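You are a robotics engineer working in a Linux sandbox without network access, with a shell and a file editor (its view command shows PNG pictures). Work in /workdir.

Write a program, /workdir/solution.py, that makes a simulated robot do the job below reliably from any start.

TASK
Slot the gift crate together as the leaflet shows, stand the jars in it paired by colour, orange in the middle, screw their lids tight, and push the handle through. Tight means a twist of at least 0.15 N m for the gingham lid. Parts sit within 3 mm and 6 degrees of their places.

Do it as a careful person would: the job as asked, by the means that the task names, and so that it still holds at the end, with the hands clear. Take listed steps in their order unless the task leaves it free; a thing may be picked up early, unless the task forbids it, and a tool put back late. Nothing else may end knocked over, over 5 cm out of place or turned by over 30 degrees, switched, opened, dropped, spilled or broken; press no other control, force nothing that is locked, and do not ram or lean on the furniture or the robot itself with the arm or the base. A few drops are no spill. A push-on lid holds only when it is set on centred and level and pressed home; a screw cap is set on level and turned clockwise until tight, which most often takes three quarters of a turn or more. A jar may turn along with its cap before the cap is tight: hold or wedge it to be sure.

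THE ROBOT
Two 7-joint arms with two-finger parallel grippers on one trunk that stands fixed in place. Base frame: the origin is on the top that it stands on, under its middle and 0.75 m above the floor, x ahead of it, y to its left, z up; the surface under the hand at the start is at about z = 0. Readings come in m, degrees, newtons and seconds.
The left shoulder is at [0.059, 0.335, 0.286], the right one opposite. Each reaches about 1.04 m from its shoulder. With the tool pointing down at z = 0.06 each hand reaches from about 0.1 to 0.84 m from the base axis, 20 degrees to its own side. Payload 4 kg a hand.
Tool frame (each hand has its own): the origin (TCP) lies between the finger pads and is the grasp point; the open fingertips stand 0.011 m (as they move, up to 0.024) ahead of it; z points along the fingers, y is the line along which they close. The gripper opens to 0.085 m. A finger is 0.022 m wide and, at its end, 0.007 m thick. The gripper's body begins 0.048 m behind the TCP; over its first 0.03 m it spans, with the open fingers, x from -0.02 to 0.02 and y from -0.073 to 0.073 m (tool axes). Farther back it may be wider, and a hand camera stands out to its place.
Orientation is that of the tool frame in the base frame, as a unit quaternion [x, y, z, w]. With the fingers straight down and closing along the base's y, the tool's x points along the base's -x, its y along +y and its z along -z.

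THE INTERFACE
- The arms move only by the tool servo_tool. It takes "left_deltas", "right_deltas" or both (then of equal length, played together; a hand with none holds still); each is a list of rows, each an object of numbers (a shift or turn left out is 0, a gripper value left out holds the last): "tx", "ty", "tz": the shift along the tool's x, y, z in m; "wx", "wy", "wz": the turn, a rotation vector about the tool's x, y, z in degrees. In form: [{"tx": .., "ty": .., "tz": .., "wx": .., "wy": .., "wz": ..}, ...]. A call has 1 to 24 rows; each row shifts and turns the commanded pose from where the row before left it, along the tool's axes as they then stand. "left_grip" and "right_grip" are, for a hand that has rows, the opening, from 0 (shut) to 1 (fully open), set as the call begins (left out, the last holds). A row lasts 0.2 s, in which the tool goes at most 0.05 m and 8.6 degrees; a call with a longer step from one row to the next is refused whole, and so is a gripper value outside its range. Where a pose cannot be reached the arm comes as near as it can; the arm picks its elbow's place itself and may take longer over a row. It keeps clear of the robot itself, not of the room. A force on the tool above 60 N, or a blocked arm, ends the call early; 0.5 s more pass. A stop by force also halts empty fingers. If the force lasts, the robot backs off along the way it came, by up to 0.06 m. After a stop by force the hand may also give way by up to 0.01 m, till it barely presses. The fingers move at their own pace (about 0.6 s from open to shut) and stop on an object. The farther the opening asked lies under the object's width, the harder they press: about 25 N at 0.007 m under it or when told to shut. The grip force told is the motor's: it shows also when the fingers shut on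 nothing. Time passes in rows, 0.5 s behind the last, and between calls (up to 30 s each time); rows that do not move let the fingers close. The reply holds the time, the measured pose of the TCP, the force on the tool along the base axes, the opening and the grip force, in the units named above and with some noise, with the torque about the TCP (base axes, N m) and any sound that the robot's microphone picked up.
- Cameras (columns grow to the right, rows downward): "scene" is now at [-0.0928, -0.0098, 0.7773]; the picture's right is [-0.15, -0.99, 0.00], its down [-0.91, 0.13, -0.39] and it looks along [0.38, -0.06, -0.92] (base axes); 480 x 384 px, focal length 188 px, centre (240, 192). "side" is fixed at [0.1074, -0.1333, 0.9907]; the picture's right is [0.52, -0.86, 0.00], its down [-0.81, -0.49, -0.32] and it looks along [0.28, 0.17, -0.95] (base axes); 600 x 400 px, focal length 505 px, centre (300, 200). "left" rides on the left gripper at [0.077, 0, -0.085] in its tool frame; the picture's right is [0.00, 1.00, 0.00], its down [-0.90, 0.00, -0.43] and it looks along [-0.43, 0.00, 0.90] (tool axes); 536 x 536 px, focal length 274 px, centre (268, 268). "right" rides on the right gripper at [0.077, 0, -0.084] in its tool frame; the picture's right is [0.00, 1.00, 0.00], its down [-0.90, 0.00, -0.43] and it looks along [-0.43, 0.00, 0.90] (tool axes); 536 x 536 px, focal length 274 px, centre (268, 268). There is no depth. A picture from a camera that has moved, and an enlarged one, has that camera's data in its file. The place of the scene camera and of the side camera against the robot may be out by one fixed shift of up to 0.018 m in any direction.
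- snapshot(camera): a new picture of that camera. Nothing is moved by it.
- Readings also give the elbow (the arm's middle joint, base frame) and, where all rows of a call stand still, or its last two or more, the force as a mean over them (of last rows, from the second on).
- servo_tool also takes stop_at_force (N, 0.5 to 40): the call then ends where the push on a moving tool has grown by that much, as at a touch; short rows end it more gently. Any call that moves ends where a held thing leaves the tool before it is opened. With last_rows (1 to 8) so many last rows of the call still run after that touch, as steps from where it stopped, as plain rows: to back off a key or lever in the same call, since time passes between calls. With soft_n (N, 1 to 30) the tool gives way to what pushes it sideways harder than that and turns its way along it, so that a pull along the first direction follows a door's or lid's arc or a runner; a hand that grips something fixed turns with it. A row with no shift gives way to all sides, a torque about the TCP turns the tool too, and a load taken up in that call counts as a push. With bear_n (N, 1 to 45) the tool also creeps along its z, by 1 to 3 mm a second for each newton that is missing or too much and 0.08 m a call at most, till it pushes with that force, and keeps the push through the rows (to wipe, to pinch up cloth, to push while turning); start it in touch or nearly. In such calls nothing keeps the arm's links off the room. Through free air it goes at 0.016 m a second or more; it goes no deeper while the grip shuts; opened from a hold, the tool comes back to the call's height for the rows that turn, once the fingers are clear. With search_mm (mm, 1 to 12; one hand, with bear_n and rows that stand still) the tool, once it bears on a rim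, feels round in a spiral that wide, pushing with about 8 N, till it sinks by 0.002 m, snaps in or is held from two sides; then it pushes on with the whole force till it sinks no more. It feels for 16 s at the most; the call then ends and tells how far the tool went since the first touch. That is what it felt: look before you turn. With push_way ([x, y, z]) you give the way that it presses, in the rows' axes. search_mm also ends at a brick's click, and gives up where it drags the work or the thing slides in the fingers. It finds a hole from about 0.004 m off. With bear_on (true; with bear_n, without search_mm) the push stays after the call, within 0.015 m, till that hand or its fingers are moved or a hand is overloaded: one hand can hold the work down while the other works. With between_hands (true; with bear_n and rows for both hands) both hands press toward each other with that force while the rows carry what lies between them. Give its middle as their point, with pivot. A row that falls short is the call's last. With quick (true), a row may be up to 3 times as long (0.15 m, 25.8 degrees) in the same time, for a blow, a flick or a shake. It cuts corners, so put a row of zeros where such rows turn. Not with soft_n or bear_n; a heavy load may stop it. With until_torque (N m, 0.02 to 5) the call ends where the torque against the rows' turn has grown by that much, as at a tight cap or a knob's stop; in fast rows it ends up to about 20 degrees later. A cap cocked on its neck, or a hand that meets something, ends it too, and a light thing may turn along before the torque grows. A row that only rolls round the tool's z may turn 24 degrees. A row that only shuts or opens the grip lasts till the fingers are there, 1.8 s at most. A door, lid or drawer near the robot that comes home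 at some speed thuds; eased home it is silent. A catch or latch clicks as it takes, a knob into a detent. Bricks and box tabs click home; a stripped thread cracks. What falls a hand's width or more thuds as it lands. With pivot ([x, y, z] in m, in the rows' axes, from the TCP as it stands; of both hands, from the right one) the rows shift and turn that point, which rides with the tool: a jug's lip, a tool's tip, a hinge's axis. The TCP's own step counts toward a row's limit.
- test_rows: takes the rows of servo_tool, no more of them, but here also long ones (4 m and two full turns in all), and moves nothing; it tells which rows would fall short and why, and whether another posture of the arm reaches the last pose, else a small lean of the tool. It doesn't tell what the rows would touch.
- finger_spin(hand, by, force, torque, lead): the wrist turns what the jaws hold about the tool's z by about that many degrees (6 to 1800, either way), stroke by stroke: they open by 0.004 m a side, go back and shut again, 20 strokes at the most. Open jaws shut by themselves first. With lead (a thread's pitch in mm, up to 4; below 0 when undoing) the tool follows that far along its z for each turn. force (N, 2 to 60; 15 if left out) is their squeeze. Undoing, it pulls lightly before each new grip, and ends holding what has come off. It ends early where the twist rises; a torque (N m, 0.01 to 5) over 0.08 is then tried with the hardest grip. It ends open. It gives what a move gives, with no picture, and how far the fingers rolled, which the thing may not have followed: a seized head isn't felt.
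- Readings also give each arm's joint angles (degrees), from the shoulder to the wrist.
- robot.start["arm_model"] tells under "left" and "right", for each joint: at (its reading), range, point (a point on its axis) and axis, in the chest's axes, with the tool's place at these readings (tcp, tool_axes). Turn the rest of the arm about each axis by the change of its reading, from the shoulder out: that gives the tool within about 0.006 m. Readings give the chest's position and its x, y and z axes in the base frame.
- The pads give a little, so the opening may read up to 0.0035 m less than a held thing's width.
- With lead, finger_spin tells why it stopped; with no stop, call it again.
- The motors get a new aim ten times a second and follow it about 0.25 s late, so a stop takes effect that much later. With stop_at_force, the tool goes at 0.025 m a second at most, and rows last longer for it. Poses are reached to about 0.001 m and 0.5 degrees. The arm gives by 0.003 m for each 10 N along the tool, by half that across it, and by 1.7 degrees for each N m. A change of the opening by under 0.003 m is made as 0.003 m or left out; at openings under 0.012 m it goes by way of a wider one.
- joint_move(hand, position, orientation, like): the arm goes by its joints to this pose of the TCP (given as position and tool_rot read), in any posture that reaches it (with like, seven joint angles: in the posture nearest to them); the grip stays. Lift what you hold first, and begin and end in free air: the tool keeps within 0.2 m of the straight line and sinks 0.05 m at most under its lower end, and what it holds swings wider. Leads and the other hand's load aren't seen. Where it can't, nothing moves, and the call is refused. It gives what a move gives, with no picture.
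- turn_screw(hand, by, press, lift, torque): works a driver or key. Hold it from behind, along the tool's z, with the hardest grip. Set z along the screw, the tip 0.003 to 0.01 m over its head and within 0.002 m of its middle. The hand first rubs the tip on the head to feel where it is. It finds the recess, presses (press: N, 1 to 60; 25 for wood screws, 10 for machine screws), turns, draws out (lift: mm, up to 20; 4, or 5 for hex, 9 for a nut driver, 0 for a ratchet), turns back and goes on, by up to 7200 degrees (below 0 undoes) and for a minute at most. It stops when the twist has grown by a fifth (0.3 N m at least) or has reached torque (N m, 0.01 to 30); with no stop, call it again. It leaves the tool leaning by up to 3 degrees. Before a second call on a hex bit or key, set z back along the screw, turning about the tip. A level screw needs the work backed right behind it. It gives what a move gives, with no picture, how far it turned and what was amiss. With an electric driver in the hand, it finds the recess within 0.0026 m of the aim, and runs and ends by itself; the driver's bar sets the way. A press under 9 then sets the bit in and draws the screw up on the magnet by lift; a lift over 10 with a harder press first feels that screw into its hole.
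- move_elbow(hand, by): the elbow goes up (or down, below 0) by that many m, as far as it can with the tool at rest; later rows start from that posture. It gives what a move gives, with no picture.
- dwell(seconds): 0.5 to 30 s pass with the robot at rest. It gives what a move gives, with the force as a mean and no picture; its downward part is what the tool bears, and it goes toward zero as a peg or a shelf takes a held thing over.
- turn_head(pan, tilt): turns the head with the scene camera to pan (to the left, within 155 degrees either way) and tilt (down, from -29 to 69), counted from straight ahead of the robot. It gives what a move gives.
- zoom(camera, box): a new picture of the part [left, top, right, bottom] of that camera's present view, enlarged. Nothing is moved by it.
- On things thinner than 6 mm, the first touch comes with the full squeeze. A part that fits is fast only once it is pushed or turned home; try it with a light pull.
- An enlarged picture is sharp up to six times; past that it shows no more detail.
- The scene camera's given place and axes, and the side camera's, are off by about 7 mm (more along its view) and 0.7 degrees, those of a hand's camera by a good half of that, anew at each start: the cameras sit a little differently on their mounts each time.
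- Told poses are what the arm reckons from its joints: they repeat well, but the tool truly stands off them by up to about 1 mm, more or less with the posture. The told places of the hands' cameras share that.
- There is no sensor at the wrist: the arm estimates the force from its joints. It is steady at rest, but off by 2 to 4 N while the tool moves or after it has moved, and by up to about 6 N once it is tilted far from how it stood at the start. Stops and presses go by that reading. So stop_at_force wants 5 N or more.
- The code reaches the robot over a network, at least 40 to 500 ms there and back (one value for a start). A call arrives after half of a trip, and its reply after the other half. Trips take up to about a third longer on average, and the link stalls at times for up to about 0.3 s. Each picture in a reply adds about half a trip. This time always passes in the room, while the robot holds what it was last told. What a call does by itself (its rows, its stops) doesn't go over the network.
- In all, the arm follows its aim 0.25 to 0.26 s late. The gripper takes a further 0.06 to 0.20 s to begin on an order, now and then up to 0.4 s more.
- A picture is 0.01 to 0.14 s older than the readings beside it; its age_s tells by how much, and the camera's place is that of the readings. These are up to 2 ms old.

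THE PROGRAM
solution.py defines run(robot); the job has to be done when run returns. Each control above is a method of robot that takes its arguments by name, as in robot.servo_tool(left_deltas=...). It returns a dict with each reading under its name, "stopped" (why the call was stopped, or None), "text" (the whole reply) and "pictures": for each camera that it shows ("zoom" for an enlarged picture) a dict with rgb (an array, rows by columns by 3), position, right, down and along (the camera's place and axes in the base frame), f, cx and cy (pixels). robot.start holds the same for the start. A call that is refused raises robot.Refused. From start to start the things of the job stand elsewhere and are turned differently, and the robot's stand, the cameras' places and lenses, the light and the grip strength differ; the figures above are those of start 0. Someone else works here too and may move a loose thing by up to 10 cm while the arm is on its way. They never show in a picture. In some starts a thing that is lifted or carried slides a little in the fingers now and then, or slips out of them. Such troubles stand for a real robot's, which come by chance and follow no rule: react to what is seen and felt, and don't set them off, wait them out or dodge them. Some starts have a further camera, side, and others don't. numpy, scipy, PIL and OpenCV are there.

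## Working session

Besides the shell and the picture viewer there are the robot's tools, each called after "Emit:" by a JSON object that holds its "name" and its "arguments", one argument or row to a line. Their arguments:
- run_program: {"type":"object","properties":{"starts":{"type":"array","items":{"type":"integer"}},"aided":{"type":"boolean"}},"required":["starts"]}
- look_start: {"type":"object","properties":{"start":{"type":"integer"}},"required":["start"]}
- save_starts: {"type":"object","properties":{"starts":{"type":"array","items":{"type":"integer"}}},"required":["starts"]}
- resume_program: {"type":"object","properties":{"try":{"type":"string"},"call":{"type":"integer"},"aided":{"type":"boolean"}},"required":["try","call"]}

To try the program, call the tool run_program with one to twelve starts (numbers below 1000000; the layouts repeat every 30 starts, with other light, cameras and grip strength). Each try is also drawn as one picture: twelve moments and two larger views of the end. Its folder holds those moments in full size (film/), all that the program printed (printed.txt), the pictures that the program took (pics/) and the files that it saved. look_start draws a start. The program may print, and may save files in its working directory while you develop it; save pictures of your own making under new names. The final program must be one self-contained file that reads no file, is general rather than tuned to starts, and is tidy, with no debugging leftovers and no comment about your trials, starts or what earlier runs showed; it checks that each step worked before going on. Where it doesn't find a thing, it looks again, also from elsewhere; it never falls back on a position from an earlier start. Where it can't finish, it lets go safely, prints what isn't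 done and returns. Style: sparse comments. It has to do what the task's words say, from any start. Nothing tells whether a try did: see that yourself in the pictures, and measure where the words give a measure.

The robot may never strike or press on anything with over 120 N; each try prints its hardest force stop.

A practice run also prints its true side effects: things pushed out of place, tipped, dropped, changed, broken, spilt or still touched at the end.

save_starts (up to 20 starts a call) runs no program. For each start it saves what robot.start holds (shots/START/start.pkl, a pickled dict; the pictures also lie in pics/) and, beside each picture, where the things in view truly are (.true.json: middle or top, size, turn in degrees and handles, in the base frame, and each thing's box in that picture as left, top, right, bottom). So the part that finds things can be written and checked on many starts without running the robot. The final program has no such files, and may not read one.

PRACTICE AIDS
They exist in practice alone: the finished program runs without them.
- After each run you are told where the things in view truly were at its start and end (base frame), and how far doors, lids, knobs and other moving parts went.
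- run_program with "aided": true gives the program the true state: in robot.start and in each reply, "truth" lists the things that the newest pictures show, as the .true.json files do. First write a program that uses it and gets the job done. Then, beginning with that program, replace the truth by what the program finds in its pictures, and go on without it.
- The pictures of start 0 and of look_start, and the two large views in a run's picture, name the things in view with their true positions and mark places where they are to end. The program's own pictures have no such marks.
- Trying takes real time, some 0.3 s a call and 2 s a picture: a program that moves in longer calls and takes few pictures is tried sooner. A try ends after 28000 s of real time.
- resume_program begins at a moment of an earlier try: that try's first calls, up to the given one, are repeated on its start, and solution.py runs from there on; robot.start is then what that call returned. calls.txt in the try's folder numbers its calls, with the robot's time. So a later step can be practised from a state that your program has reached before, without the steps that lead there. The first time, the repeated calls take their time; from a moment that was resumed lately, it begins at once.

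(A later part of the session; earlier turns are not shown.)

```bash
cd /workdir; cat src/c_find.py
```

```text
# ---------------------------------------------------------------- finding things

class Chart:
    """Pictures laid over a surface and merged. Rows run along x, columns along y."""

    def __init__(self, views, centre, half, level, cell=1.5 * MM, known=()):
        self.views, self.cell, self.low, self.known = views, cell, np.asarray(centre[:2]) - half, known
        flat = np.indices(np.round(2 * np.asarray(half) / cell).astype(int)).transpose(1, 2, 0) * cell + self.low
        self.points = np.dstack([flat, level(flat) * np.ones(flat.shape[:2])]).astype(np.float32)

    def mean(self, tint, treat=lambda values: values):
        total, weights = 0, np.full((*self.points.shape[:2], 1), 0.1, np.float32)
        for view in self.views:
            pixels = view.project(self.points).astype(np.float32)
            weight = sample(view.uncovered, pixels) * np.minimum(view.sharpness(self.points), 1.2)[..., None].astype(np.float32) ** 2
            if weight.max() > 0.05:
                total, weights = total + treat(sample(view.layer(tint), pixels)) * weight, weights + weight
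        return total / weights

    def grain(self):
        """The edges that run away from known things."""
        grain = self.mean(shade, doubled) + np.zeros(2, np.float32)
        for thing in self.known:
            outline = cv2.convexHull(((apply(thing.T, thing.model.corners)[:, :2] - self.low) / self.cell)[:, ::-1].astype(np.int32))
            cv2.polylines(cv2.fillConvexPoly(grain, outline, 0), [outline], True, 0, int(0.012 / self.cell))
        return grain

    def peaks(self, score, apart, count):
        size = 2 * int(apart / self.cell) + 1
        cells = np.argwhere((score >= cv2.dilate(score, np.ones((size, size)))) & (score > 0))
        cells = cells[np.argsort(-score[tuple(cells.T)])[:count]]
        return [self.points[i, j].astype(float) for i, j in cells]

    def discs(self, radius):
        n = int(radius / self.cell) + 3
        x, y = np.mgrid[-n:n + 1, -n:n + 1]
        band, angle = np.exp(-(np.hypot(x, y) - radius / self.cell) ** 2), 2 * np.arctan2(y, x)
        cosine, sine = cv2.split(self.grain())
        return (cv2.filter2D(cosine, -1, band * np.cos(angle)) + cv2.filter2D(sine, -1, band * np.sin(angle))) / band.sum()

    def rectangles(self, length, width, count, whole=True):
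        """The best places and headings for an outline of this size; unless it has to be whole, its ends may be faint."""
        grain, (rows, columns) = self.grain(), self.points.shape[:2]
        a, b, size = length / self.cell / 2, width / self.cell / 2, int(np.hypot(rows, columns))
        found = []
        for yaw in np.arange(0, 180, np.degrees(2 / a)):
            turn = rot('z', yaw)[:2, :2]
            origin = np.array([rows, columns]) / 2 - turn @ [size / 2, size / 2]
            field = cv2.warpAffine(grain @ np.float32([np.cos(np.radians(2 * yaw)), np.sin(np.radians(2 * yaw))]),
                                   np.c_[turn, origin][::-1], (size, size), flags=cv2.INTER_LINEAR | cv2.WARP_INVERSE_MAP)
            along, ends = cv2.blur(-field, (int(a) | 1, 1)), cv2.blur(field, (1, max(int(1.6 * b), 2) | 1))
            i, j = int(round(a)), int(round(b))
            sides = np.maximum([np.minimum(along[:-2 * j, i + k:size - i + k], along[2 * j:, i + k:size - i + k]) for k in (-i // 2, i // 2)], 0)
            tips = np.maximum([ends[j:-j, :-2 * i], ends[j:-j, 2 * i:]], 0)
            score = sides.min(0) * tips.min(0) if whole else sides.mean(0) * sides.max(0) * (0.3 + tips.sum(0))
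            for _ in range(4 if whole else 12):
                _, best, _, (u, v) = cv2.minMaxLoc(score)
                cv2.circle(score, (u, v), 12, 0, -1)
                found.append((best, self.low + self.cell * (origin + turn @ [u + i, v + j]), yaw))
        kept = []
        for best, place, yaw in sorted(found, key=lambda entry: -entry[0]):
            if best > 0.002 and len(kept) < count and not any(
                    np.linalg.norm(place - p) < (0.012 if whole else 0.025) and abs(wrap(yaw - y, 180)) < 12 for p, y in kept):
                kept.append((place, yaw))
        return kept


def base_pose(x, y, yaw, z=MAT + BASE.thickness / 2):
    return pose([x, y, z], rot('z', yaw) @ rot('x', 90))


def find_base(view, centre, half):
    chart = Chart([view], centre, half, lambda _: MAT + BASE.thickness, 2 * MM)
    fits = [fit(BASE, base_pose(*place, yaw), [view], (8, 8, 8, 3, 3, 4), reach=(first, 6, 4, 2.5, 1.5, 1.5))
            for place, yaw in chart.rectangles(BASE.length, BASE.height, 3) for first in (6, 14)]
    return max(fits + [(None, 0.0)], key=lambda found: found[1])


def calibrate(views, rough):
    """Find the camera's true seat and white balance from several views of the base, and the base's pose."""
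    mount, corners = views[0].mount, box((-0.1, 0.1), (0.006,), (-0.07, 0.07))
    views = [view for view in views if view.sees(apply(rough, corners)).sum() >= 3]

    def misses(x):
        mount.error = pose(x[:3], spin(x[3:6]))
        points = apply(base_pose(*x[6:]), corners)
        return np.concatenate([x[:3] * 60, x[3:6] * 30] + [(view.project(points) - seen).ravel() for view, seen in sightings])

    x = np.r_[np.zeros(6), rough[:2, 3], heading(rough[:3, 0])]
    for least in (0.7, 0.8):
        sightings = []
        for view in views:
            T, score = find_base(view, rough[:2, 3], (0.15, 0.15))
            if score > least:
                turned = pose(R=rot('y', 0 if T[:3, 0] @ rough[:3, 0] > 0 else 180))
                sightings.append((view, view.project(apply(T @ turned, corners))))
        if len(sightings) < 4:
            return rough, 0.0
        x = least_squares(misses, x, x_scale='jac', loss='soft_l1', f_scale=0.5).x
        misses(x)
    T, score = fit(BASE, base_pose(*x[6:]), views, (5, 5, 0.3, 0.1, 0.1, 2), reach=(3, 2, 1.5, 1.5), mount=mount)
    beside = apply(T, box((-0.135, -0.12, 0.12, 0.135), (-0.006,), np.linspace(-0.06, 0.06, 7)))
    felt = np.vstack([sample(view.rgb, view.project(beside[view.sees(beside)])) for view in views])
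    gain = np.array([118, 140, 160]) / np.median(felt, axis=0)
    mount.gain = (gain / gain.max()).astype(np.float32)
    return T, score


class Thing:
    """Something on the table. Once it is part of the crate, seat is its pose in the crate's frame."""

    def __init__(self, model, T, score=1.0):
        self.model, self.T, self.score = model, T, score
        self.jam = self.seat = None
        self.tries = 0

    @property
    def place(self):
        return self.T[:3, 3]

    def overlaps(self, other):
        core = self.model.skin[::7] * 0.7
        inside = other.model.distance(apply(inverse(other.T) @ self.T, np.vstack([core, core / 2]))) < 1 * MM
        return inside.mean() > 0.15


class Crate:
    """The plates that stand in the crate so far, as one model."""

    def __init__(self, parts):
        self.parts, self.tint = parts, shade

    def edges(self, view, T):
        found = []
        for number, part in enumerate(self.parts):
            points, halves, sign, group = part.model.edges(view, T @ part.seat)
            seen = view.sees(points, [(other.model, T @ other.seat) for other in self.parts if other is not part])
            found.append((points[seen], halves[seen], sign[seen], np.full(seen.sum(), number)))
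        return [np.concatenate(column) for column in zip(*found)]

    def likeliest(self, views, T, places, others, count):
        """Of these places and yaws near the pose T, the ones that lay most edges on edges."""
        merit = np.zeros(len(places))
        for view in views:
            points, halves = self.edges(view, T)[:2]
            seen = view.sees(points, others)
            if seen.any():
                normal = unit((view.project(points + halves) - view.project(points - halves))[seen, ::-1] * [1, -1])
                local, image = apply(inverse(T), points[seen]), cv2.GaussianBlur(view.layer(shade), (0, 0), 2)
                pixels = np.array([view.project(apply(pose([*place[:2], 0], rot('z', yaw)), local)) for place, yaw in places])
                step = sample(image, pixels + 1.5 * normal) - sample(image, pixels - 1.5 * normal)
                merit += np.sqrt(np.linalg.norm(step, axis=2)).sum(1)
        return [places[k] for k in np.argsort(-merit)[:count]]


class Rummage:
    """A search for a thing that may lie any way round, by the edges that the known things do not explain."""

    def __init__(self, room, views, centre, half, known):
        self.room, self.views, self.centre, self.half, self.known = room, views, centre, half, known
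        self.free, self.grain = {}, {}
        for view in views:
            self.free[view] = view.uncovered.copy()
            for thing in known:
                points, halves = thing.model.edges(view, thing.T)[:2]
                seen = view.sees(points, room.nearby(thing.model, thing.T, [thing]))
                ends = view.project(points[seen, None] + halves[seen, None] * [[-1.5], [1.5]])
                cv2.polylines(self.free[view], list(ends.round().astype(np.int32)), False, 0, 3)
            self.grain[view] = cv2.GaussianBlur(doubled(view.layer(shade)) * self.free[view][..., None], (0, 0), 1.5)

    def along(self, view, points, ways):
        """How strongly the picture has edges through these points that run these ways."""
        pixels = view.project(points)
        u, v = np.moveaxis(unit(view.project(points + ways) - pixels), -1, 0)
        grain = sample(self.grain[view], pixels)
        return grain[..., 0] * (u * u - v * v) - grain[..., 1] * 2 * u * v

    def is_open(self, points, margin):
        """True for points in the search area that belong to no known thing."""
        free = (np.abs(points[:, :2] - self.centre) < self.half).all(1)
        for thing in self.known + self.room.fixtures[2:]:
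            free &= thing.model.distance(apply(inverse(thing.T), points)) > margin
        return free

    def lines(self, longest, count):
        """Straight edges in space: each line of a picture is raised to where the other pictures show it too."""
        levels, found = np.arange(0, 0.13, 2.5 * MM)[:, None], []
        pairs, parts = np.indices((len(levels),) * 2).reshape(2, -1), np.linspace(0.05, 0.95, 7)[:, None]
        for view in self.views:
            for channel in (0, 2):
                segments = cv2.createLineSegmentDetector().detect(np.ascontiguousarray(view.rgb[..., channel]))[0]
                for ends in [] if segments is None else segments.reshape(-1, 2, 2):
                    a, b = (view.on_level(np.tile(end, (len(levels), 1)), levels) for end in ends)
                    if (not 0.014 < np.linalg.norm(a[8] - b[8]) < 1.2 * longest or (np.abs(a[8] + b[8] - 2 * np.r_[self.centre, 0]) > 2 * self.half).any()
                            or sample(self.free[view], ends[0] + parts * (ends[1] - ends[0])).mean() < 0.5):
                        continue
                    a, b = a[pairs[0]], b[pairs[1]]
                    gentle = np.abs(unit(b - a)[:, 2]) < 0.7
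                    a, b = a[gentle, None], b[gentle, None]
                    merit = np.mean([self.along(other, a + parts * (b - a), unit(b - a) * MM).mean(1) for other in self.views if other is not view], 0)
                    k = np.argmax(merit)
                    found.append((merit[k] * np.linalg.norm(b[k] - a[k]) ** 0.3, a[k, 0], b[k, 0], view))
        kept = []
        for _, a, b, view in sorted(found, key=lambda entry: -entry[0]):
            middle, way, points = (a + b) / 2, unit(b - a), a + parts * (b - a)
            on_rim = (np.abs(self.room.beyond_tray(points) + 3 * MM) < 8 * MM).all() and middle[2] < 0.02
            if len(kept) < count and not on_rim and self.is_open(points, 1 * MM).mean() > 0.5 and not any(
                    np.linalg.norm(np.cross(points - m, w), axis=1).max() < 3 * MM and abs((middle - m) @ w) < 0.04 for m, w, _ in kept):
                kept.append((middle, way, view))
        return kept

    def by_lines(self, model):
        """Turns of the model, each with the shifts that lay one of its edges on a line."""
        axes = {HANDLE: [UP], END: unit(np.array([(1, 0, 0), (-34.2, 0, 55), (34.2, 0, -55)]))}.get(model, [np.eye(3)[0]])
        rolls = {END: 60, HANDLE: 1}.get(model, 30)
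        for (middle, way, view), axis, roll in product(self.lines(0.03 if model is JAR else 2 * model.reach, 12 if model is END else 24), axes, range(rolls)):
            T = pose(middle, spin(way * 2 * np.pi * roll / rolls) @ swing(axis, way))
            points, halves = model.edges(view, T)[:2]
            parallel = np.abs(unit(halves) @ way) > 0.995
            if parallel.any():
                yield T, middle - np.vstack([points[parallel] + halves[parallel] * part for part in (-0.7, 0.7)])

    def by_colour(self):
        """Turns of a lid, each with shifts, round the places that look red from all sides."""
        span = np.arange(-self.half, self.half, 4 * MM)
        grid = np.stack(np.meshgrid(span + self.centre[0], span + self.centre[1], np.arange(0.008, 0.1, 0.006)), -1)
        red, places = 0, []
        for view in self.views:
            mask = view.layer(reddish)[..., 0] * view.uncovered
            for thing in self.known:
                if thing.model is LID or thing.jam == 'cherry':
                    cv2.fillConvexPoly(mask, cv2.convexHull(view.project(apply(thing.T, thing.model.corners)).astype(np.int32)), 0.1)
            red = red + np.sqrt(np.abs(sample(cv2.GaussianBlur(mask, (0, 0), 9), view.project(grid))[..., 0]))
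        for _ in range(4):
            places.append(grid.reshape(-1, 3)[red.argmax()])
            red[np.linalg.norm((grid - places[-1]) * [1, 1, 0.7], axis=-1) < 0.02] = 0
        axes = [rot('z', yaw) @ rot('y', tilt) for tilt in range(0, 181, 15) for yaw in np.arange(0, 360, 360 / (1 + int(23 * np.sin(np.radians(tilt)))))]
        return ((pose(place, R), box(*[np.arange(-9, 10, 3) * MM] * 3)) for place in places for R in axes)

    def guesses(self, model, count):
        ranked = []
        for T, shifts in self.by_colour() if model is LID else self.by_lines(model):
            shifts = shifts[shifts[:, 2] + apply(T, model.corners)[:, 2].min() > -4 * MM]
            if len(shifts):
                edges = [(view, *looks_of(model, T, [view]).edges(view, T)[:2]) for view in best_views(self.views, T[None, :3, 3], 4)]
                merit = np.hstack([self.along(view, points[::2] + shifts[:, None], halves[::2]) for view, points, halves in edges]).mean(1)
                ranked.append((merit.max(), shifted(T, shifts[merit.argmax()])))
        kept = []
        for merit, T in sorted(ranked, key=lambda entry: -entry[0]):
            if len(kept) < count and not any(map(Thing(model, T).overlaps, self.known)) and not any(
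                    close_to(T @ pose(R=turn), other, 5 * MM, 20) for other in kept for turn in model.turns):
                kept.append(T)
        return kept


class Room:
    """What is known of the table: the tray, the leaflet, the crate's frame and the things."""
< truncated lines 260-299 >
... in self.things if thing not in but]

    def guesses(self, model, lying, whole, views, centre, half, known):
        """Poses worth testing; each entry lists the turns that one place may have."""
        def chart(height, cell=1.5 * MM):
            return Chart(views, centre, half, lambda points: self.floor(points) + height, cell, () if whole else known)

        def at(place, height, yaws, R=np.eye(3)):
            return [pose([*place[:2], self.floor(place) + height], rot('z', yaw) @ R) for yaw in yaws]

        def patches(chart, tint, radius, count):
            return chart.peaks(cv2.GaussianBlur(chart.mean(tint), (0, 0), radius / chart.cell), 0.018, count)

        def bars(height, length, width, count, R, under=0.0):
            return [[shifted(at(place, height - under, [yaw], R)[0], rot('z', yaw)[:, 0] * slide * MM) for slide in slides]
                    for place, yaw in chart(height).rectangles(length, width, count * (2 - whole), whole)]

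        many, slides = 12 if np.prod(half) > 0.03 else 5, [0] if whole else range(-18, 19, 6)
        if model is JAR:
            tops = chart(47.4 * MM)
            return [at(p, 26 * MM, range(0, 90, 10)) for p in tops.peaks(tops.discs(16.4 * MM), 0.018, many + 2)]
        if model is LID:
            return [at(p, 5.5 * MM, [0]) for p in patches(chart(8 * MM, 2 * MM), reddish, 0.011, 2 * many)]
        if model is HANDLE:
            return bars((14 * MM, 6 * MM)[lying], HANDLE.height, 12 * MM, many // 2, rot('y', 90))
        if model is END and not lying:
            return [at(p, 63 * MM, range(0, 180, 8)) for z in (0.118, 0.09)
                    for p in patches(chart(z, 2 * MM), GREEN, 0.006, many // 2)]
        if model is END:
            return [[T @ pose([0, 0, 0.014]) for T in at(p, 4 * MM, range(0, 360, 8), rot('x', 90))]
                    for p in patches(chart(8 * MM, 3 * MM), GREEN, 0.03, 3)]
        if lying:
            return [[T @ pose(R=rot('y', turn)) for T in poses] for turn in (0, 180)
                    for poses in bars(8 * MM, model.length, model.height, many // 2, rot('x', 90), 4 * MM)]
        return bars(model.height, model.length, 8 * MM, many, np.eye(3), model.height / 2)

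    def nearby(self, model, T, but, within=0.04):
        return [(m, P) for m, P in self.others(*but) if np.linalg.norm(P[:2, 3] - T[:2, 3]) < m.reach + model.reach + within]

    def measure(self, model, T, views, but=(), enough=0.0, count=4):
        """Fit a model near a pose, on the views that show it best."""
        views, near = best_views(views, apply(T, model.corners[::3]), count), self.nearby(model, T, but)
        thing = Thing(model, *best_fit(looks_of(model, T, views), T, views, (4.5, 4.5, 4.5, 8, 8, 8), near, T[:3, :3], enough))
        if looks_of(model, T, views) is LID and thing.score > 0.25:
            thing.T, thing.score = fit_checks(thing.T, views, (3, 3, 4, 10, 10, 3), near)
        if model is HANDLE:
            thing.T = x_up(thing.T)
        else:
            self.settle(thing, views, near)
        self.judge(thing, views)
        return thing

    def measure_lid(self, lid, views):
        """Measure a lid whose pose, with its turn, is nearly known."""
        near = self.nearby(LID, lid.T, [lid])
        return Thing(LID, *max((fit_checks(shifted(lid.T, beside), views, (2, 2, 2.5, 6, 6, 3), near, turns=[0])
                                for beside in [0, *ring(4.5 * MM, 0, 6)]), key=lambda found: found[1]))

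    def measure_seated(self, thing, views):
        """Measure a part that is thought to stand level in the crate."""
        if thing.model is LID:
            return self.measure_lid(thing, views)
        level = shifted(thing.T, 0, swing(thing.T[:3, 2], UP))
        level[2, 3] = self.frame[2, 3] + {END: 73, SIDE: 40, JAR: 47}.get(thing.model, 36) * MM
        return Thing(thing.model, *best_fit(thing.model, level, views, (2, 2, 0, 0, 0, 4), self.nearby(thing.model, level, [thing]), enough=0.7))

    def seat(self, thing, T, height):
        """Make a thing part of the crate, level at this height."""
        seen = inverse(self.frame) @ T
        thing.seat = pose([*seen[:2, 3], height], rot('z', heading(seen[:3, 0])))
        thing.T = self.frame @ thing.seat

    def locate_jar(self, jar, views, shift, turn):
        """Measure a jar in its cell, where it may be off by so many mm and degrees."""
        starts = [shifted(jar.T, beside, rot('z', yaw)) for beside in [0, *ring(shift * MM, 0, 6 * (shift > 2))]
                  for yaw in np.arange(-turn, turn + 1, 8)]
        T, score = max((fit(JAR, start, views, (shift, shift, 0, 0, 0, 6), (4, 3, 2, 1.5, 1.5), self.nearby(JAR, jar.T, [jar]))
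                        for start in starts), key=lambda found: found[1])
        trace('locate jar', score)  # dbg
        if score > 0.55:
            self.seat(jar, T, jar.seat[2, 3])

    def settle(self, thing, views, near):
        """Rest a thing level on what is under it, if the pictures agree."""
        k = np.argmax(np.abs(thing.T[2, :3]))
        axis = thing.T[:3, k] * np.sign(thing.T[2, k])
        on_base = BASE.distance(apply(inverse(self.things[0].T), [[*thing.place[:2], MAT + 6 * MM]]))[0] < 0
        z = MAT * (self.beyond_tray(thing.place) < 0) + BASE.thickness * on_base + np.ptp(thing.model.corners[:, k]) / 2
        if abs(thing.place[2] - z) < 0.008 and angle_between(axis, UP) < 10 and thing.score > 0.4:
            level = shifted(lowered(thing.T, z, views), 0, swing(axis, UP))
            model = GINGHAM if looks_of(thing.model, level, views) is LID else looks_of(thing.model, level, views)
            T, score = max((fit(model, shifted(level, beside), views, (3, 3, 0, 0, 0, 6), (3, 2, 1.5, 1.5), near)
                            for beside in [0, *ring(2.5 * MM, 0, 4 * (model is JAR))]), key=lambda found: found[1])
            if score > thing.score - (0.1 if isinstance(model, Plate) else 0.25):
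                thing.T, thing.score = T, max(score, thing.score)

    def search(self, model, views, count, centre=None, half=None, but=(), thorough=True):
        """Look for so many more things of this kind than the room holds. Returns the best fits, with some doubtful ones."""
        centre, half = (self.centre, self.half) if centre is None else (centre, np.array([half, half]))
        known = [thing for thing in self.things if thing not in but]
        tried = []
        for lying, whole in ((0, True), (1, True), (0, False), (1, False))[:{JAR: 1, LID: 1, END: 2}.get(model, 2 + 2 * thorough)]:
            fresh = []
            for poses in self.guesses(model, lying, whole, views, centre, half, known + distinct(tried, known, 0.7, count) + self.fixtures[2:]):
                guess = Thing(model, poses[0])
                if not any(guess.overlaps(thing) for thing in known if thing.model is not BASE):
                    if len(poses) > 1:
                        best = best_views(views, apply(guess.T, model.corners[::3]), 3)
                        guess.T = max(poses, key=lambda T: fit(model, T, best, (4, 4, 1, 1, 1, 3), reach=(4,))[1])
                    fresh.append(self.measure(model, guess.T, views, but))
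            tried += [thing if thing.score > 0.72 else self.measure(model, thing.T, views, but, 0.72)
                      for thing in distinct(fresh, known, 0.25, count + 1)]
            if len(distinct(tried, known, 0.7, count)) == count:
                break
        LOG.extend((model.name, 0, t.place.round(3), round(t.score, 2), t.jam, t.T) for t in tried)  # dbg
        return distinct(tried, known, 0.3, count + 2)

    def rummage(self, model, views, centre, half=0.2):
        """The best fits for a thing that may have tumbled near a place."""
        guesses = Rummage(self, views, centre[:2], half, self.things).guesses(model, 14)
        found = distinct([self.measure(model, T, views, count=7) for T in guesses], self.things, 0.25, 4)
        return distinct([self.measure(model, thing.T, views, (), 0.72, 7) for thing in found], self.things, 0.3, 4)

    def track(self, thing, views):
        """Measure a loose thing again, or find it nearby if it was moved. Forgets a thing that isn't found."""
        seen = self.measure(thing.model, thing.T, views, [thing], 0.72)
        if seen.score < SURE or seen.jam != thing.jam:
            found = self.search(thing.model, views[-1:], 2, thing.place[:2], 0.16, [thing])
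            seen = next((other for other in found if other.score > SURE and other.jam == thing.jam), None)
        if seen:
            thing.T, thing.score = seen.T, seen.score
        else:
            self.things.remove(thing)
        return seen is not None

    def fit_crate(self, views):
        """The crate's frame as these views show it, or None."""
        crate = Crate([thing for thing in self.things if thing.seat is not None and isinstance(thing.model, Plate)])

        def fit_from(place, yaw):
            return fit(crate, pose([*place[:2], 0], rot('z', yaw)), views, (4, 4, 1.5, 0.2, 0.2, 2), (8, 5, 3, 2, 1.5, 1.5),
                       self.others(*crate.parts))

        yaw = heading(self.frame[:3, 0])
        frame, score = fit_from(self.frame[:2, 3], yaw)
        if score < 0.6:
            chart = Chart(views, self.frame[:2, 3], (0.24, 0.24), lambda _: MAT + BASE.thickness, 2 * MM)
            starts = [(place, yaw + wrap(turn - 90 - yaw, 180)) for place, turn in chart.rectangles(BASE.length, BASE.height, 4)]
            near = [(self.frame[:3, 3] + [x, y, 0], yaw + turn) for x in np.arange(-4, 5) * 0.004 for y in np.arange(-4, 5) * 0.004
                    for turn in (-7.5, -5, -2.5, 0, 2.5, 5, 7.5)]
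            starts += crate.likeliest(views, self.frame, near, self.others(*crate.parts), 6)
            frame, score = max([(frame, score)] + [fit_from(*start) for start in starts], key=lambda found: found[1])
        trace('crate', score, frame)  # dbg
        return frame if score > 0.45 else None

    def track_crate(self, views):
        frame = self.fit_crate(views)
        if frame is None:
            return False
        self.frame = lowered(frame, 0.0, views)
        for thing in self.things:
            if thing.seat is not None:
                thing.T = self.frame @ thing.seat
        return True

    def resting_places(self, thing, views, middle):
        """Level poses for a thing where these views show most bare mat round it."""
        k = np.argmax(np.abs(thing.T[2, :3]))
        R = swing(thing.T[:3, k] * np.sign(thing.T[2, k]), UP) @ thing.T[:3, :3]
        chart = Chart(views, middle, (0.16, 0.18), lambda _: MAT, 3 * MM)
        bare = cv2.distanceTransform(np.pad(chart.mean(BLUE)[..., 0] > 0.3, 1).astype(np.uint8), cv2.DIST_L2, 3)[1:-1, 1:-1] * chart.cell
        poses = [pose(place - UP * (thing.model.corners @ R[2]).min(), rot('z', yaw) @ R)
                 for place in chart.peaks(bare, 0.03, 5) for yaw in range(0, 360, 30)]
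        room = [sample(bare, (apply(T, thing.model.skin)[:, :2] - chart.low)[:, ::-1] / chart.cell).min() for T in poses]
        return [T for T, space in zip(poses, room) if space >= 0.6 * max(room)]

    def unswept(self, points, views):
        """The share of these points that stand over the mat and that no view shows to be clear, as beside a rack."""
        doubtful = (self.beyond_tray(points) < -0.012) & (points[:, 2] < MAT + 0.014)
        for view in views:
            doubtful &= ~(view.sees(points) & (sample(view.layer(BLUE), view.project(points))[:, 0] > 0.5))
        return doubtful.mean()

    def share(self, tint, points, views):
        values = [(sample(view.layer(tint), view.project(points[seen])).mean(), seen.mean() * view.sharpness(points[0]) ** 2)
                  for view in views for seen in [view.sees(points)] if seen.any()]
        return np.average([v for v, _ in values], weights=[w for _, w in values]) if values else 0.0

    def judge(self, thing, views):
        """Mark down a fit whose colours are wrong or that stands where nothing can."""
        if self.leaflet and self.leaflet.model.distance(apply(inverse(self.leaflet.T), thing.place[None]))[0] < 0:
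            thing.score = 0.0
        length = np.diag(np.ptp(thing.model.corners, axis=0))[2 * (thing.model is HANDLE)]
        spine = apply(thing.T, np.outer(np.linspace(-0.46, 0.46, 16), length))
        if self.beyond_tray(thing.place) > 0.04 and thing.place[2] < 0.08:
            plain = spine if isinstance(thing.model, Plate) else ring(0.035, 0, 16) + thing.place * [1, 1, 0.3]
            thing.score *= np.clip(3.7 - 4 * self.share(VIVID, plain, views), 0, 1)
        if thing.model is JAR:
            top = apply(thing.T, np.vstack([ring(r, 0.022 if thing.T[2, 2] > 0.7 else -0.015, 8) for r in (0.006, 0.012)]))
            shares = {jam: self.share(mask, top, views) for jam, mask in JAMS.items()}
            thing.jam = max(shares, key=shares.get)
            thing.score *= min(1, shares[thing.jam] / 0.3)
        elif thing.model is END:
            thing.score *= min(1, self.share(GREEN, apply(thing.T, box((-0.02, 0, 0.02), (0,), (-0.03, 0, 0.03))), views) / 0.6)
        elif looks_of(thing.model, thing.T, views) is HOLLOW:
            inside = apply(thing.T, ring(0.008, 0, 12))
            thing.score *= min(1.2 - self.share(chequered, inside, views), 1.25 * self.share(reddish, inside, views), 1)
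        elif thing.model is not LID:
            thing.score *= np.clip(1.2 - 2.5 * self.share(FELT, spine, views), 0, 1)


def looks_of(model, T, views):
    """The model to fit. A lid whose top is turned away is known by its mouth."""
    return HOLLOW if model is LID and max(unit(view.eye - T[:3, 3]) @ T[:3, 2] for view in views) < 0.55 else model


def distinct(things, known, least, most):
    """The best few fits that overlap neither each other nor a known thing."""
    kept = []
    for thing in sorted(things, key=lambda thing: -thing.score):
        if thing.score > least and len(kept) < most and not any(map(thing.overlaps, known + kept)):
            kept.append(thing)
    return kept


def lowered(T, z, views):
    """A pose moved along the line of sight to a known height."""
    sight = T[:3, 3] - np.mean([view.eye for view in views], axis=0)
    return shifted(T, sight * (z - T[2, 3]) / sight[2])


def best_views(views, points, count):
    """The views of one camera that show these points best."""
    merit = {view: view.sharpness(points.mean(0)) * view.sees(points).mean() for view in views}
    ranked = sorted(views, key=merit.get, reverse=True)
    return max(([view for view in ranked if view.mount is mount][:count] for mount in {view.mount for view in views}),
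               key=lambda chosen: sum(merit[view] for view in chosen))


def largest_patch(mask):
    outlines = cv2.findContours(mask.astype(np.uint8), cv2.RETR_EXTERNAL, cv2.CHAIN_APPROX_NONE)[0]
    return max(outlines, key=cv2.contourArea)[:, 0, ::-1] if outlines else None
LOG = []  # dbg
```

```bash
cd /workdir; sed -n 256,302p src/c_find.py; cat src/d_arm.py
```

```text
class Room:
    """What is known of the table: the tray, the leaflet, the crate's frame and the things."""

    def __init__(self, views, base):
        self.frame = pose([*base[:2, 3], 0], rot('z', wrap(heading(base[:3, 0]) - 90, 180)))
        self.things = [Thing(BASE, base)]
        self.things[0].seat = base_pose(0, 0, 90)
        self.centre, self.half = np.r_[base[0, 3] + 0.05, base[1, 3]], np.array([0.3, 0.46])
        chart = Chart(views, self.centre, self.half + [0.08, 0], lambda _: MAT, 3 * MM)
        outline = largest_patch(chart.mean(BLUE)[..., 0] > 0.45)
        if outline is None:
            raise Trouble('the tray is not to be seen')
        middle, size, angle = cv2.minAreaRect((chart.low + outline * chart.cell).astype(np.float32))
        self.tray, self.tray_half = pose([*middle, 0], rot('z', angle)), (np.array(size) + chart.cell) / 2 + 7 * MM
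        self.leaflet = self.find_leaflet(views)
        self.fixtures = [Thing(Solid([box((-1, 1), (-1, 1), (-0.1, 0))]), np.eye(4)),
                         Thing(Solid([box(*np.outer(self.tray_half, (-1, 1)), (-0.1, MAT - 0.5 * MM))]), self.tray)]
        self.fixtures += [self.leaflet] if self.leaflet else []

    def find_leaflet(self, views):
        chart = Chart(views, self.centre + [0.22, 0], (0.14, 0.38), lambda _: 0.0, 2 * MM)
        white = (chart.mean(WHITE)[..., 0] > 0.4) & (self.beyond_tray(chart.points) > 0)
        outline = largest_patch(cv2.morphologyEx(white.astype(np.uint8), cv2.MORPH_OPEN, np.ones((2, 2))))
        if outline is None or np.ptp(outline[:, 1]) * chart.cell < 0.15:
            return None
        points = chart.low + outline * chart.cell
        depths = [(points @ rot('z', yaw)[:2, :2], yaw) for yaw in np.arange(-25, 25, 0.5)]
        local, yaw = max(depths, key=lambda entry: np.sum(entry[0][:, 0] < np.percentile(entry[0][:, 0], 2) + 3 * MM))
        front = np.percentile(local[:, 0], 2)
        foot = local[local[:, 0] < front + 0.012, 1]
        tent = [(x, y, z) for y in (foot.min(), foot.max()) for x, z in ((front, 0), (front + 0.115, 0.28), (front + 0.25, 0))]
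        return Thing(Solid([tent]), pose(R=rot('z', yaw)))

    def beyond_tray(self, points):
        local = (points[..., :2] - self.tray[:2, 3]) @ self.tray[:2, :2]
        return (np.abs(local) - self.tray_half).max(-1)

    def floor(self, points, ease=0.012):
        return MAT * np.clip(0.5 - self.beyond_tray(points) / (2 * ease), 0, 1)

    def others(self, *but):
        return [(thing.model, thing.T) for thing in self.things if thing not in but]

    def guesses(self, model, lying, whole, views, centre, half, known):
        """Poses worth testing; each entry lists the turns that one place may have."""


# ---------------------------------------------------------------- arms

class Arm:
    """One arm with its camera. A stance is the tool's x, y, z, its yaw (unwrapped) and its lean about the base's x and y."""

    def __init__(self, robot, name):
        self.robot, self.name = robot, name
        self.side = 1 if name == 'left' else -1
        self.shoulder = np.array([0.059, 0.335 * self.side, 0.286])
        self.park = np.array([0.47, 0.43 * self.side, 0.33, 110 * self.side, 0, 0])
        self.mount, self.other, self.looks, self.asked = Mount(), None, 0, 0.085
        self.held = self.grasp = self.in_hand = None
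        self.read(robot.start)
        self.stance = self.measured(heading(self.tool[:3, 3] - self.shoulder) + self.side * (160 - self.joints[6]))
        self.camera = inverse(self.tool) @ camera_pose(robot.start['pictures'][name])

    def read(self, reply):
        self.opening, self.twist = reply[self.name + '_opening'], reply[self.name + '_torque'][2]
        self.joints = np.array(reply[self.name + '_joint angles'])
        self.stands_at(pose(reply[self.name + '_position'], Rotation.from_quat(reply[self.name + '_tool_rot']).as_matrix()))

    def stands_at(self, tool):
        self.tool = tool
        if self.held:
            self.held.T = tool @ self.in_hand

    def measured(self, yaw):
        return np.r_[self.tool[:3, 3], angles_of(self.tool[:3, :3], yaw)]

    def parked(self):
        return np.abs(self.stance[:3] - self.park[:3]).max() < 0.01

    def wound_up(self):
        """True when the elbow has passed over the shoulder and left the first joint turned the wrong way round."""
        return self.joints[1] < 0 and abs(self.joints[0]) > 100

    def unwind(self):
        """From the parking place, stand the upper arm upright and turn the shoulder's joints back."""
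        self.attempt(np.r_[self.shoulder[:2] + [0.32, 0], 0.3, self.park[3:]])
        self.raise_elbow()
        turn, like = Rotation.from_matrix(facing(*self.stance[3:])).as_quat(), self.joints * [0, 0, 0, 1, 0, 1, 1]
        trace('unwind', self.name, self.joints)  # dbg
        with suppress(self.robot.Refused):
            self.read(self.robot.joint_move(hand=self.name, position=self.stance[:3].tolist(), orientation=turn.tolist(), like=like.tolist()))
        trace('unwound', self.name, self.joints)  # dbg

    def raise_elbow(self):
        self.read(self.robot.move_elbow(hand=self.name, by=0.2))

    def holds(self):
        return self.held is not None and abs(self.opening - self.grasp.width) < 4 * MM

    def yaw_room(self, stance):
        """Degrees left to the nearer end of the wrist's range."""
        return 155 - abs(self.side * (stance[3] - heading(stance[:3] - self.shoulder)) - 160)

    def wrist(self, stance):
        """Where the wrist is, seen from the shoulder."""
        return stance[:3] - 0.31 * facing(*stance[3:])[:, 2] - self.shoulder

    def cramped(self, stance):
        """True where the elbow is at its limit, or so nearly over the shoulder that the joints there may swing round."""
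        wrist = self.wrist(stance)
        span = np.linalg.norm(wrist)
        return span < 0.255 or angle_between(wrist, UP) - np.degrees(np.arccos(min((span ** 2 + 0.0786) / (0.842 * span), 1))) < 7

    def eased(self, stance):
        """A stance moved out from the shoulder till the arm has room."""
        while self.cramped(stance):
            stance = stance + np.r_[unit(self.wrist(stance)[:2]) * 0.005, 0, 0, 0, 0]
        return stance

    def reaches(self, stance, margin=0.012):
        wrist = self.wrist(stance)
        return (self.yaw_room(stance) >= 0 and np.hypot(*wrist[:2]) > 0.18 + margin and 0.255 + margin < np.linalg.norm(wrist) < 0.7
                and np.hypot(*(stance[:2] - self.other.shoulder[:2])) > 0.2 + 3 * margin)

    def stance_for(self, T):
        return np.r_[T[:3, 3], angles_of(T[:3, :3], heading(T[:3, 3] - self.shoulder) + self.side * 160)]

    def aim(self, target, distance, yaw, pitch=0.0, high=15.0):
        """The stance that shows the target so many degrees above the picture's middle."""
        R = rot('z', yaw) @ rot('y', pitch) @ DOWN
        camera = pose(R=R) @ self.camera
        return self.stance_for(pose(target - camera[:3, :3] @ rot('x', high)[:, 2] * distance - camera[:3, 3], R))

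    def arc(self, start, goal):
        """Stances from start to goal on a curve round the shoulder, a row apart."""
        a, b = ([np.hypot(*(s[:2] - self.shoulder[:2])), heading(s[:3] - self.shoulder), *s[2:]] for s in (start, goal))
        count = max(np.linalg.norm(goal[:3] - start[:3]) / 0.03, np.abs(goal[3:] - start[3:]).sum() / 8)
        return [np.r_[self.shoulder[:2] + s[0] * rot('z', s[1])[:2, 0], s[2:]] for s in np.linspace(a, b, int(count) + 2)[1:]]

    def line(self, goals, step, turn):
        """Stances from the present one through the goals, no farther apart than a step and a turn."""
        path = [self.stance]
        for goal in goals:
            change = goal - path[-1]
            count = int(np.ceil(max(np.linalg.norm(change[:3]) / step, np.abs(change[3:]).sum() / turn, 1)))
            path += list(np.linspace(path[-1], goal, count + 1)[1:])
        return path

    def rows(self, goals, step, turn):
        path = self.line(goals, step, turn)
        steps = [inverse(frame_of(a)) @ frame_of(b) for a, b in zip(path, path[1:])]
        return path, [dict(zip(('tx', 'ty', 'tz', 'wx', 'wy', 'wz'), map(float, [*T[:3, 3], *np.degrees(spin_of(T[:3, :3]))])))
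                      for T in steps]

    def can_follow(self, goals):
        try:
            reply = self.robot.test_rows(**{self.name + '_deltas': self.rows(goals[::-1 - len(goals) // 12][::-1], 0.3, 60)[1]})
        except self.robot.Refused:
            return False
        trace('test', self.name, reply['text'][:300]) if 'fall short' in reply['text'] else 0  # dbg
        return 'fall short' not in reply['text']

    def attempt(self, *goals, opening=None, step=0.04, turn=8.4, **options):
        """Go through the stances in straight lines; a repeated stance is a pause. Returns why it ended early, or None."""
        path, rows = self.rows(goals or [self.stance], step, turn)
        if opening is not None:
            self.asked, options[self.name + '_grip'] = opening, float(np.clip(opening / 0.085, 0, 1))
        for first in range(0, len(rows), 24):
            reply = self.robot.servo_tool(**{self.name + '_deltas': rows[first:first + 24]}, **options)
            self.read(reply)
            why = reply['stopped'] or ('out of reach' if 'out of reach' in reply['text'] else None)
            heard(reply, why)  # dbg
            if why:
                part = path[first:first + 25]
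                line = np.vstack([np.linspace(a, b, 20) for a, b in zip(part, part[1:])])
                nearest = min(line, key=lambda stance: np.hypot(*np.multiply(apart(frame_of(stance), self.tool), (1, MM))))
                self.stance = nearest if "row's line" in why else self.measured(nearest[3])
                return why
        self.stance = path[-1]
        drift(self, path, options)  # dbg
        if not close_to(frame_of(self.stance), self.tool, 4.5 * MM, 2) and not self.held:
            trace('off', self.name, apart(frame_of(self.stance), self.tool))  # dbg
            self.stance = self.measured(self.stance[3])
        return None

    def move(self, *goals, **options):
        self.check(self.attempt(*goals, **options))

    def check(self, why):
        if why:
            raise Trouble(f'the {self.name} arm was stopped: {why}')
        if self.held and not self.holds():
            raise Trouble(f'the {self.held.model.name} slipped out')

    def feel(self, *goals, force=7.0):
        """Go slowly till something is touched; True if so."""
        why = self.attempt(*goals, goals[-1], step=0.005, turn=3, stop_at_force=force)
        self.check(None)
        return why is not None

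    def backed(self, distance, stance=None):
        """A stance drawn back along the fingers."""
        stance = self.stance if stance is None else stance
        return stance - np.r_[facing(*stance[3:])[:, 2] * distance, 0, 0, 0]

    def shut(self):
        self.move(self.stance, self.stance, opening=0)

    def let_go(self, opening):
        self.held = None
        self.move(self.stance, self.stance, opening=opening)

    def look(self, free=True):
        """Take a picture. Its camera pose also tells where the tool stands, and in free air where it was sent."""
        reply = self.robot.snapshot(camera=self.name)
        picture = reply['pictures'][self.name]
        if free:
            self.looks += 1
            change = inverse(self.tool @ self.camera) @ camera_pose(picture)
            self.camera = self.camera @ pose(change[:3, 3] / self.looks, spin(spin_of(change[:3, :3]) / self.looks))
        self.stands_at(camera_pose(picture) @ inverse(self.camera))
        if free:
            self.stance = (self.stance + self.measured(self.stance[3])) / 2
        view = View(picture, self.mount, self.tool, self.opening, [(hand(self.other.opening), self.other.tool)])
        looked(self, view, reply)  # dbg
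        return view
```

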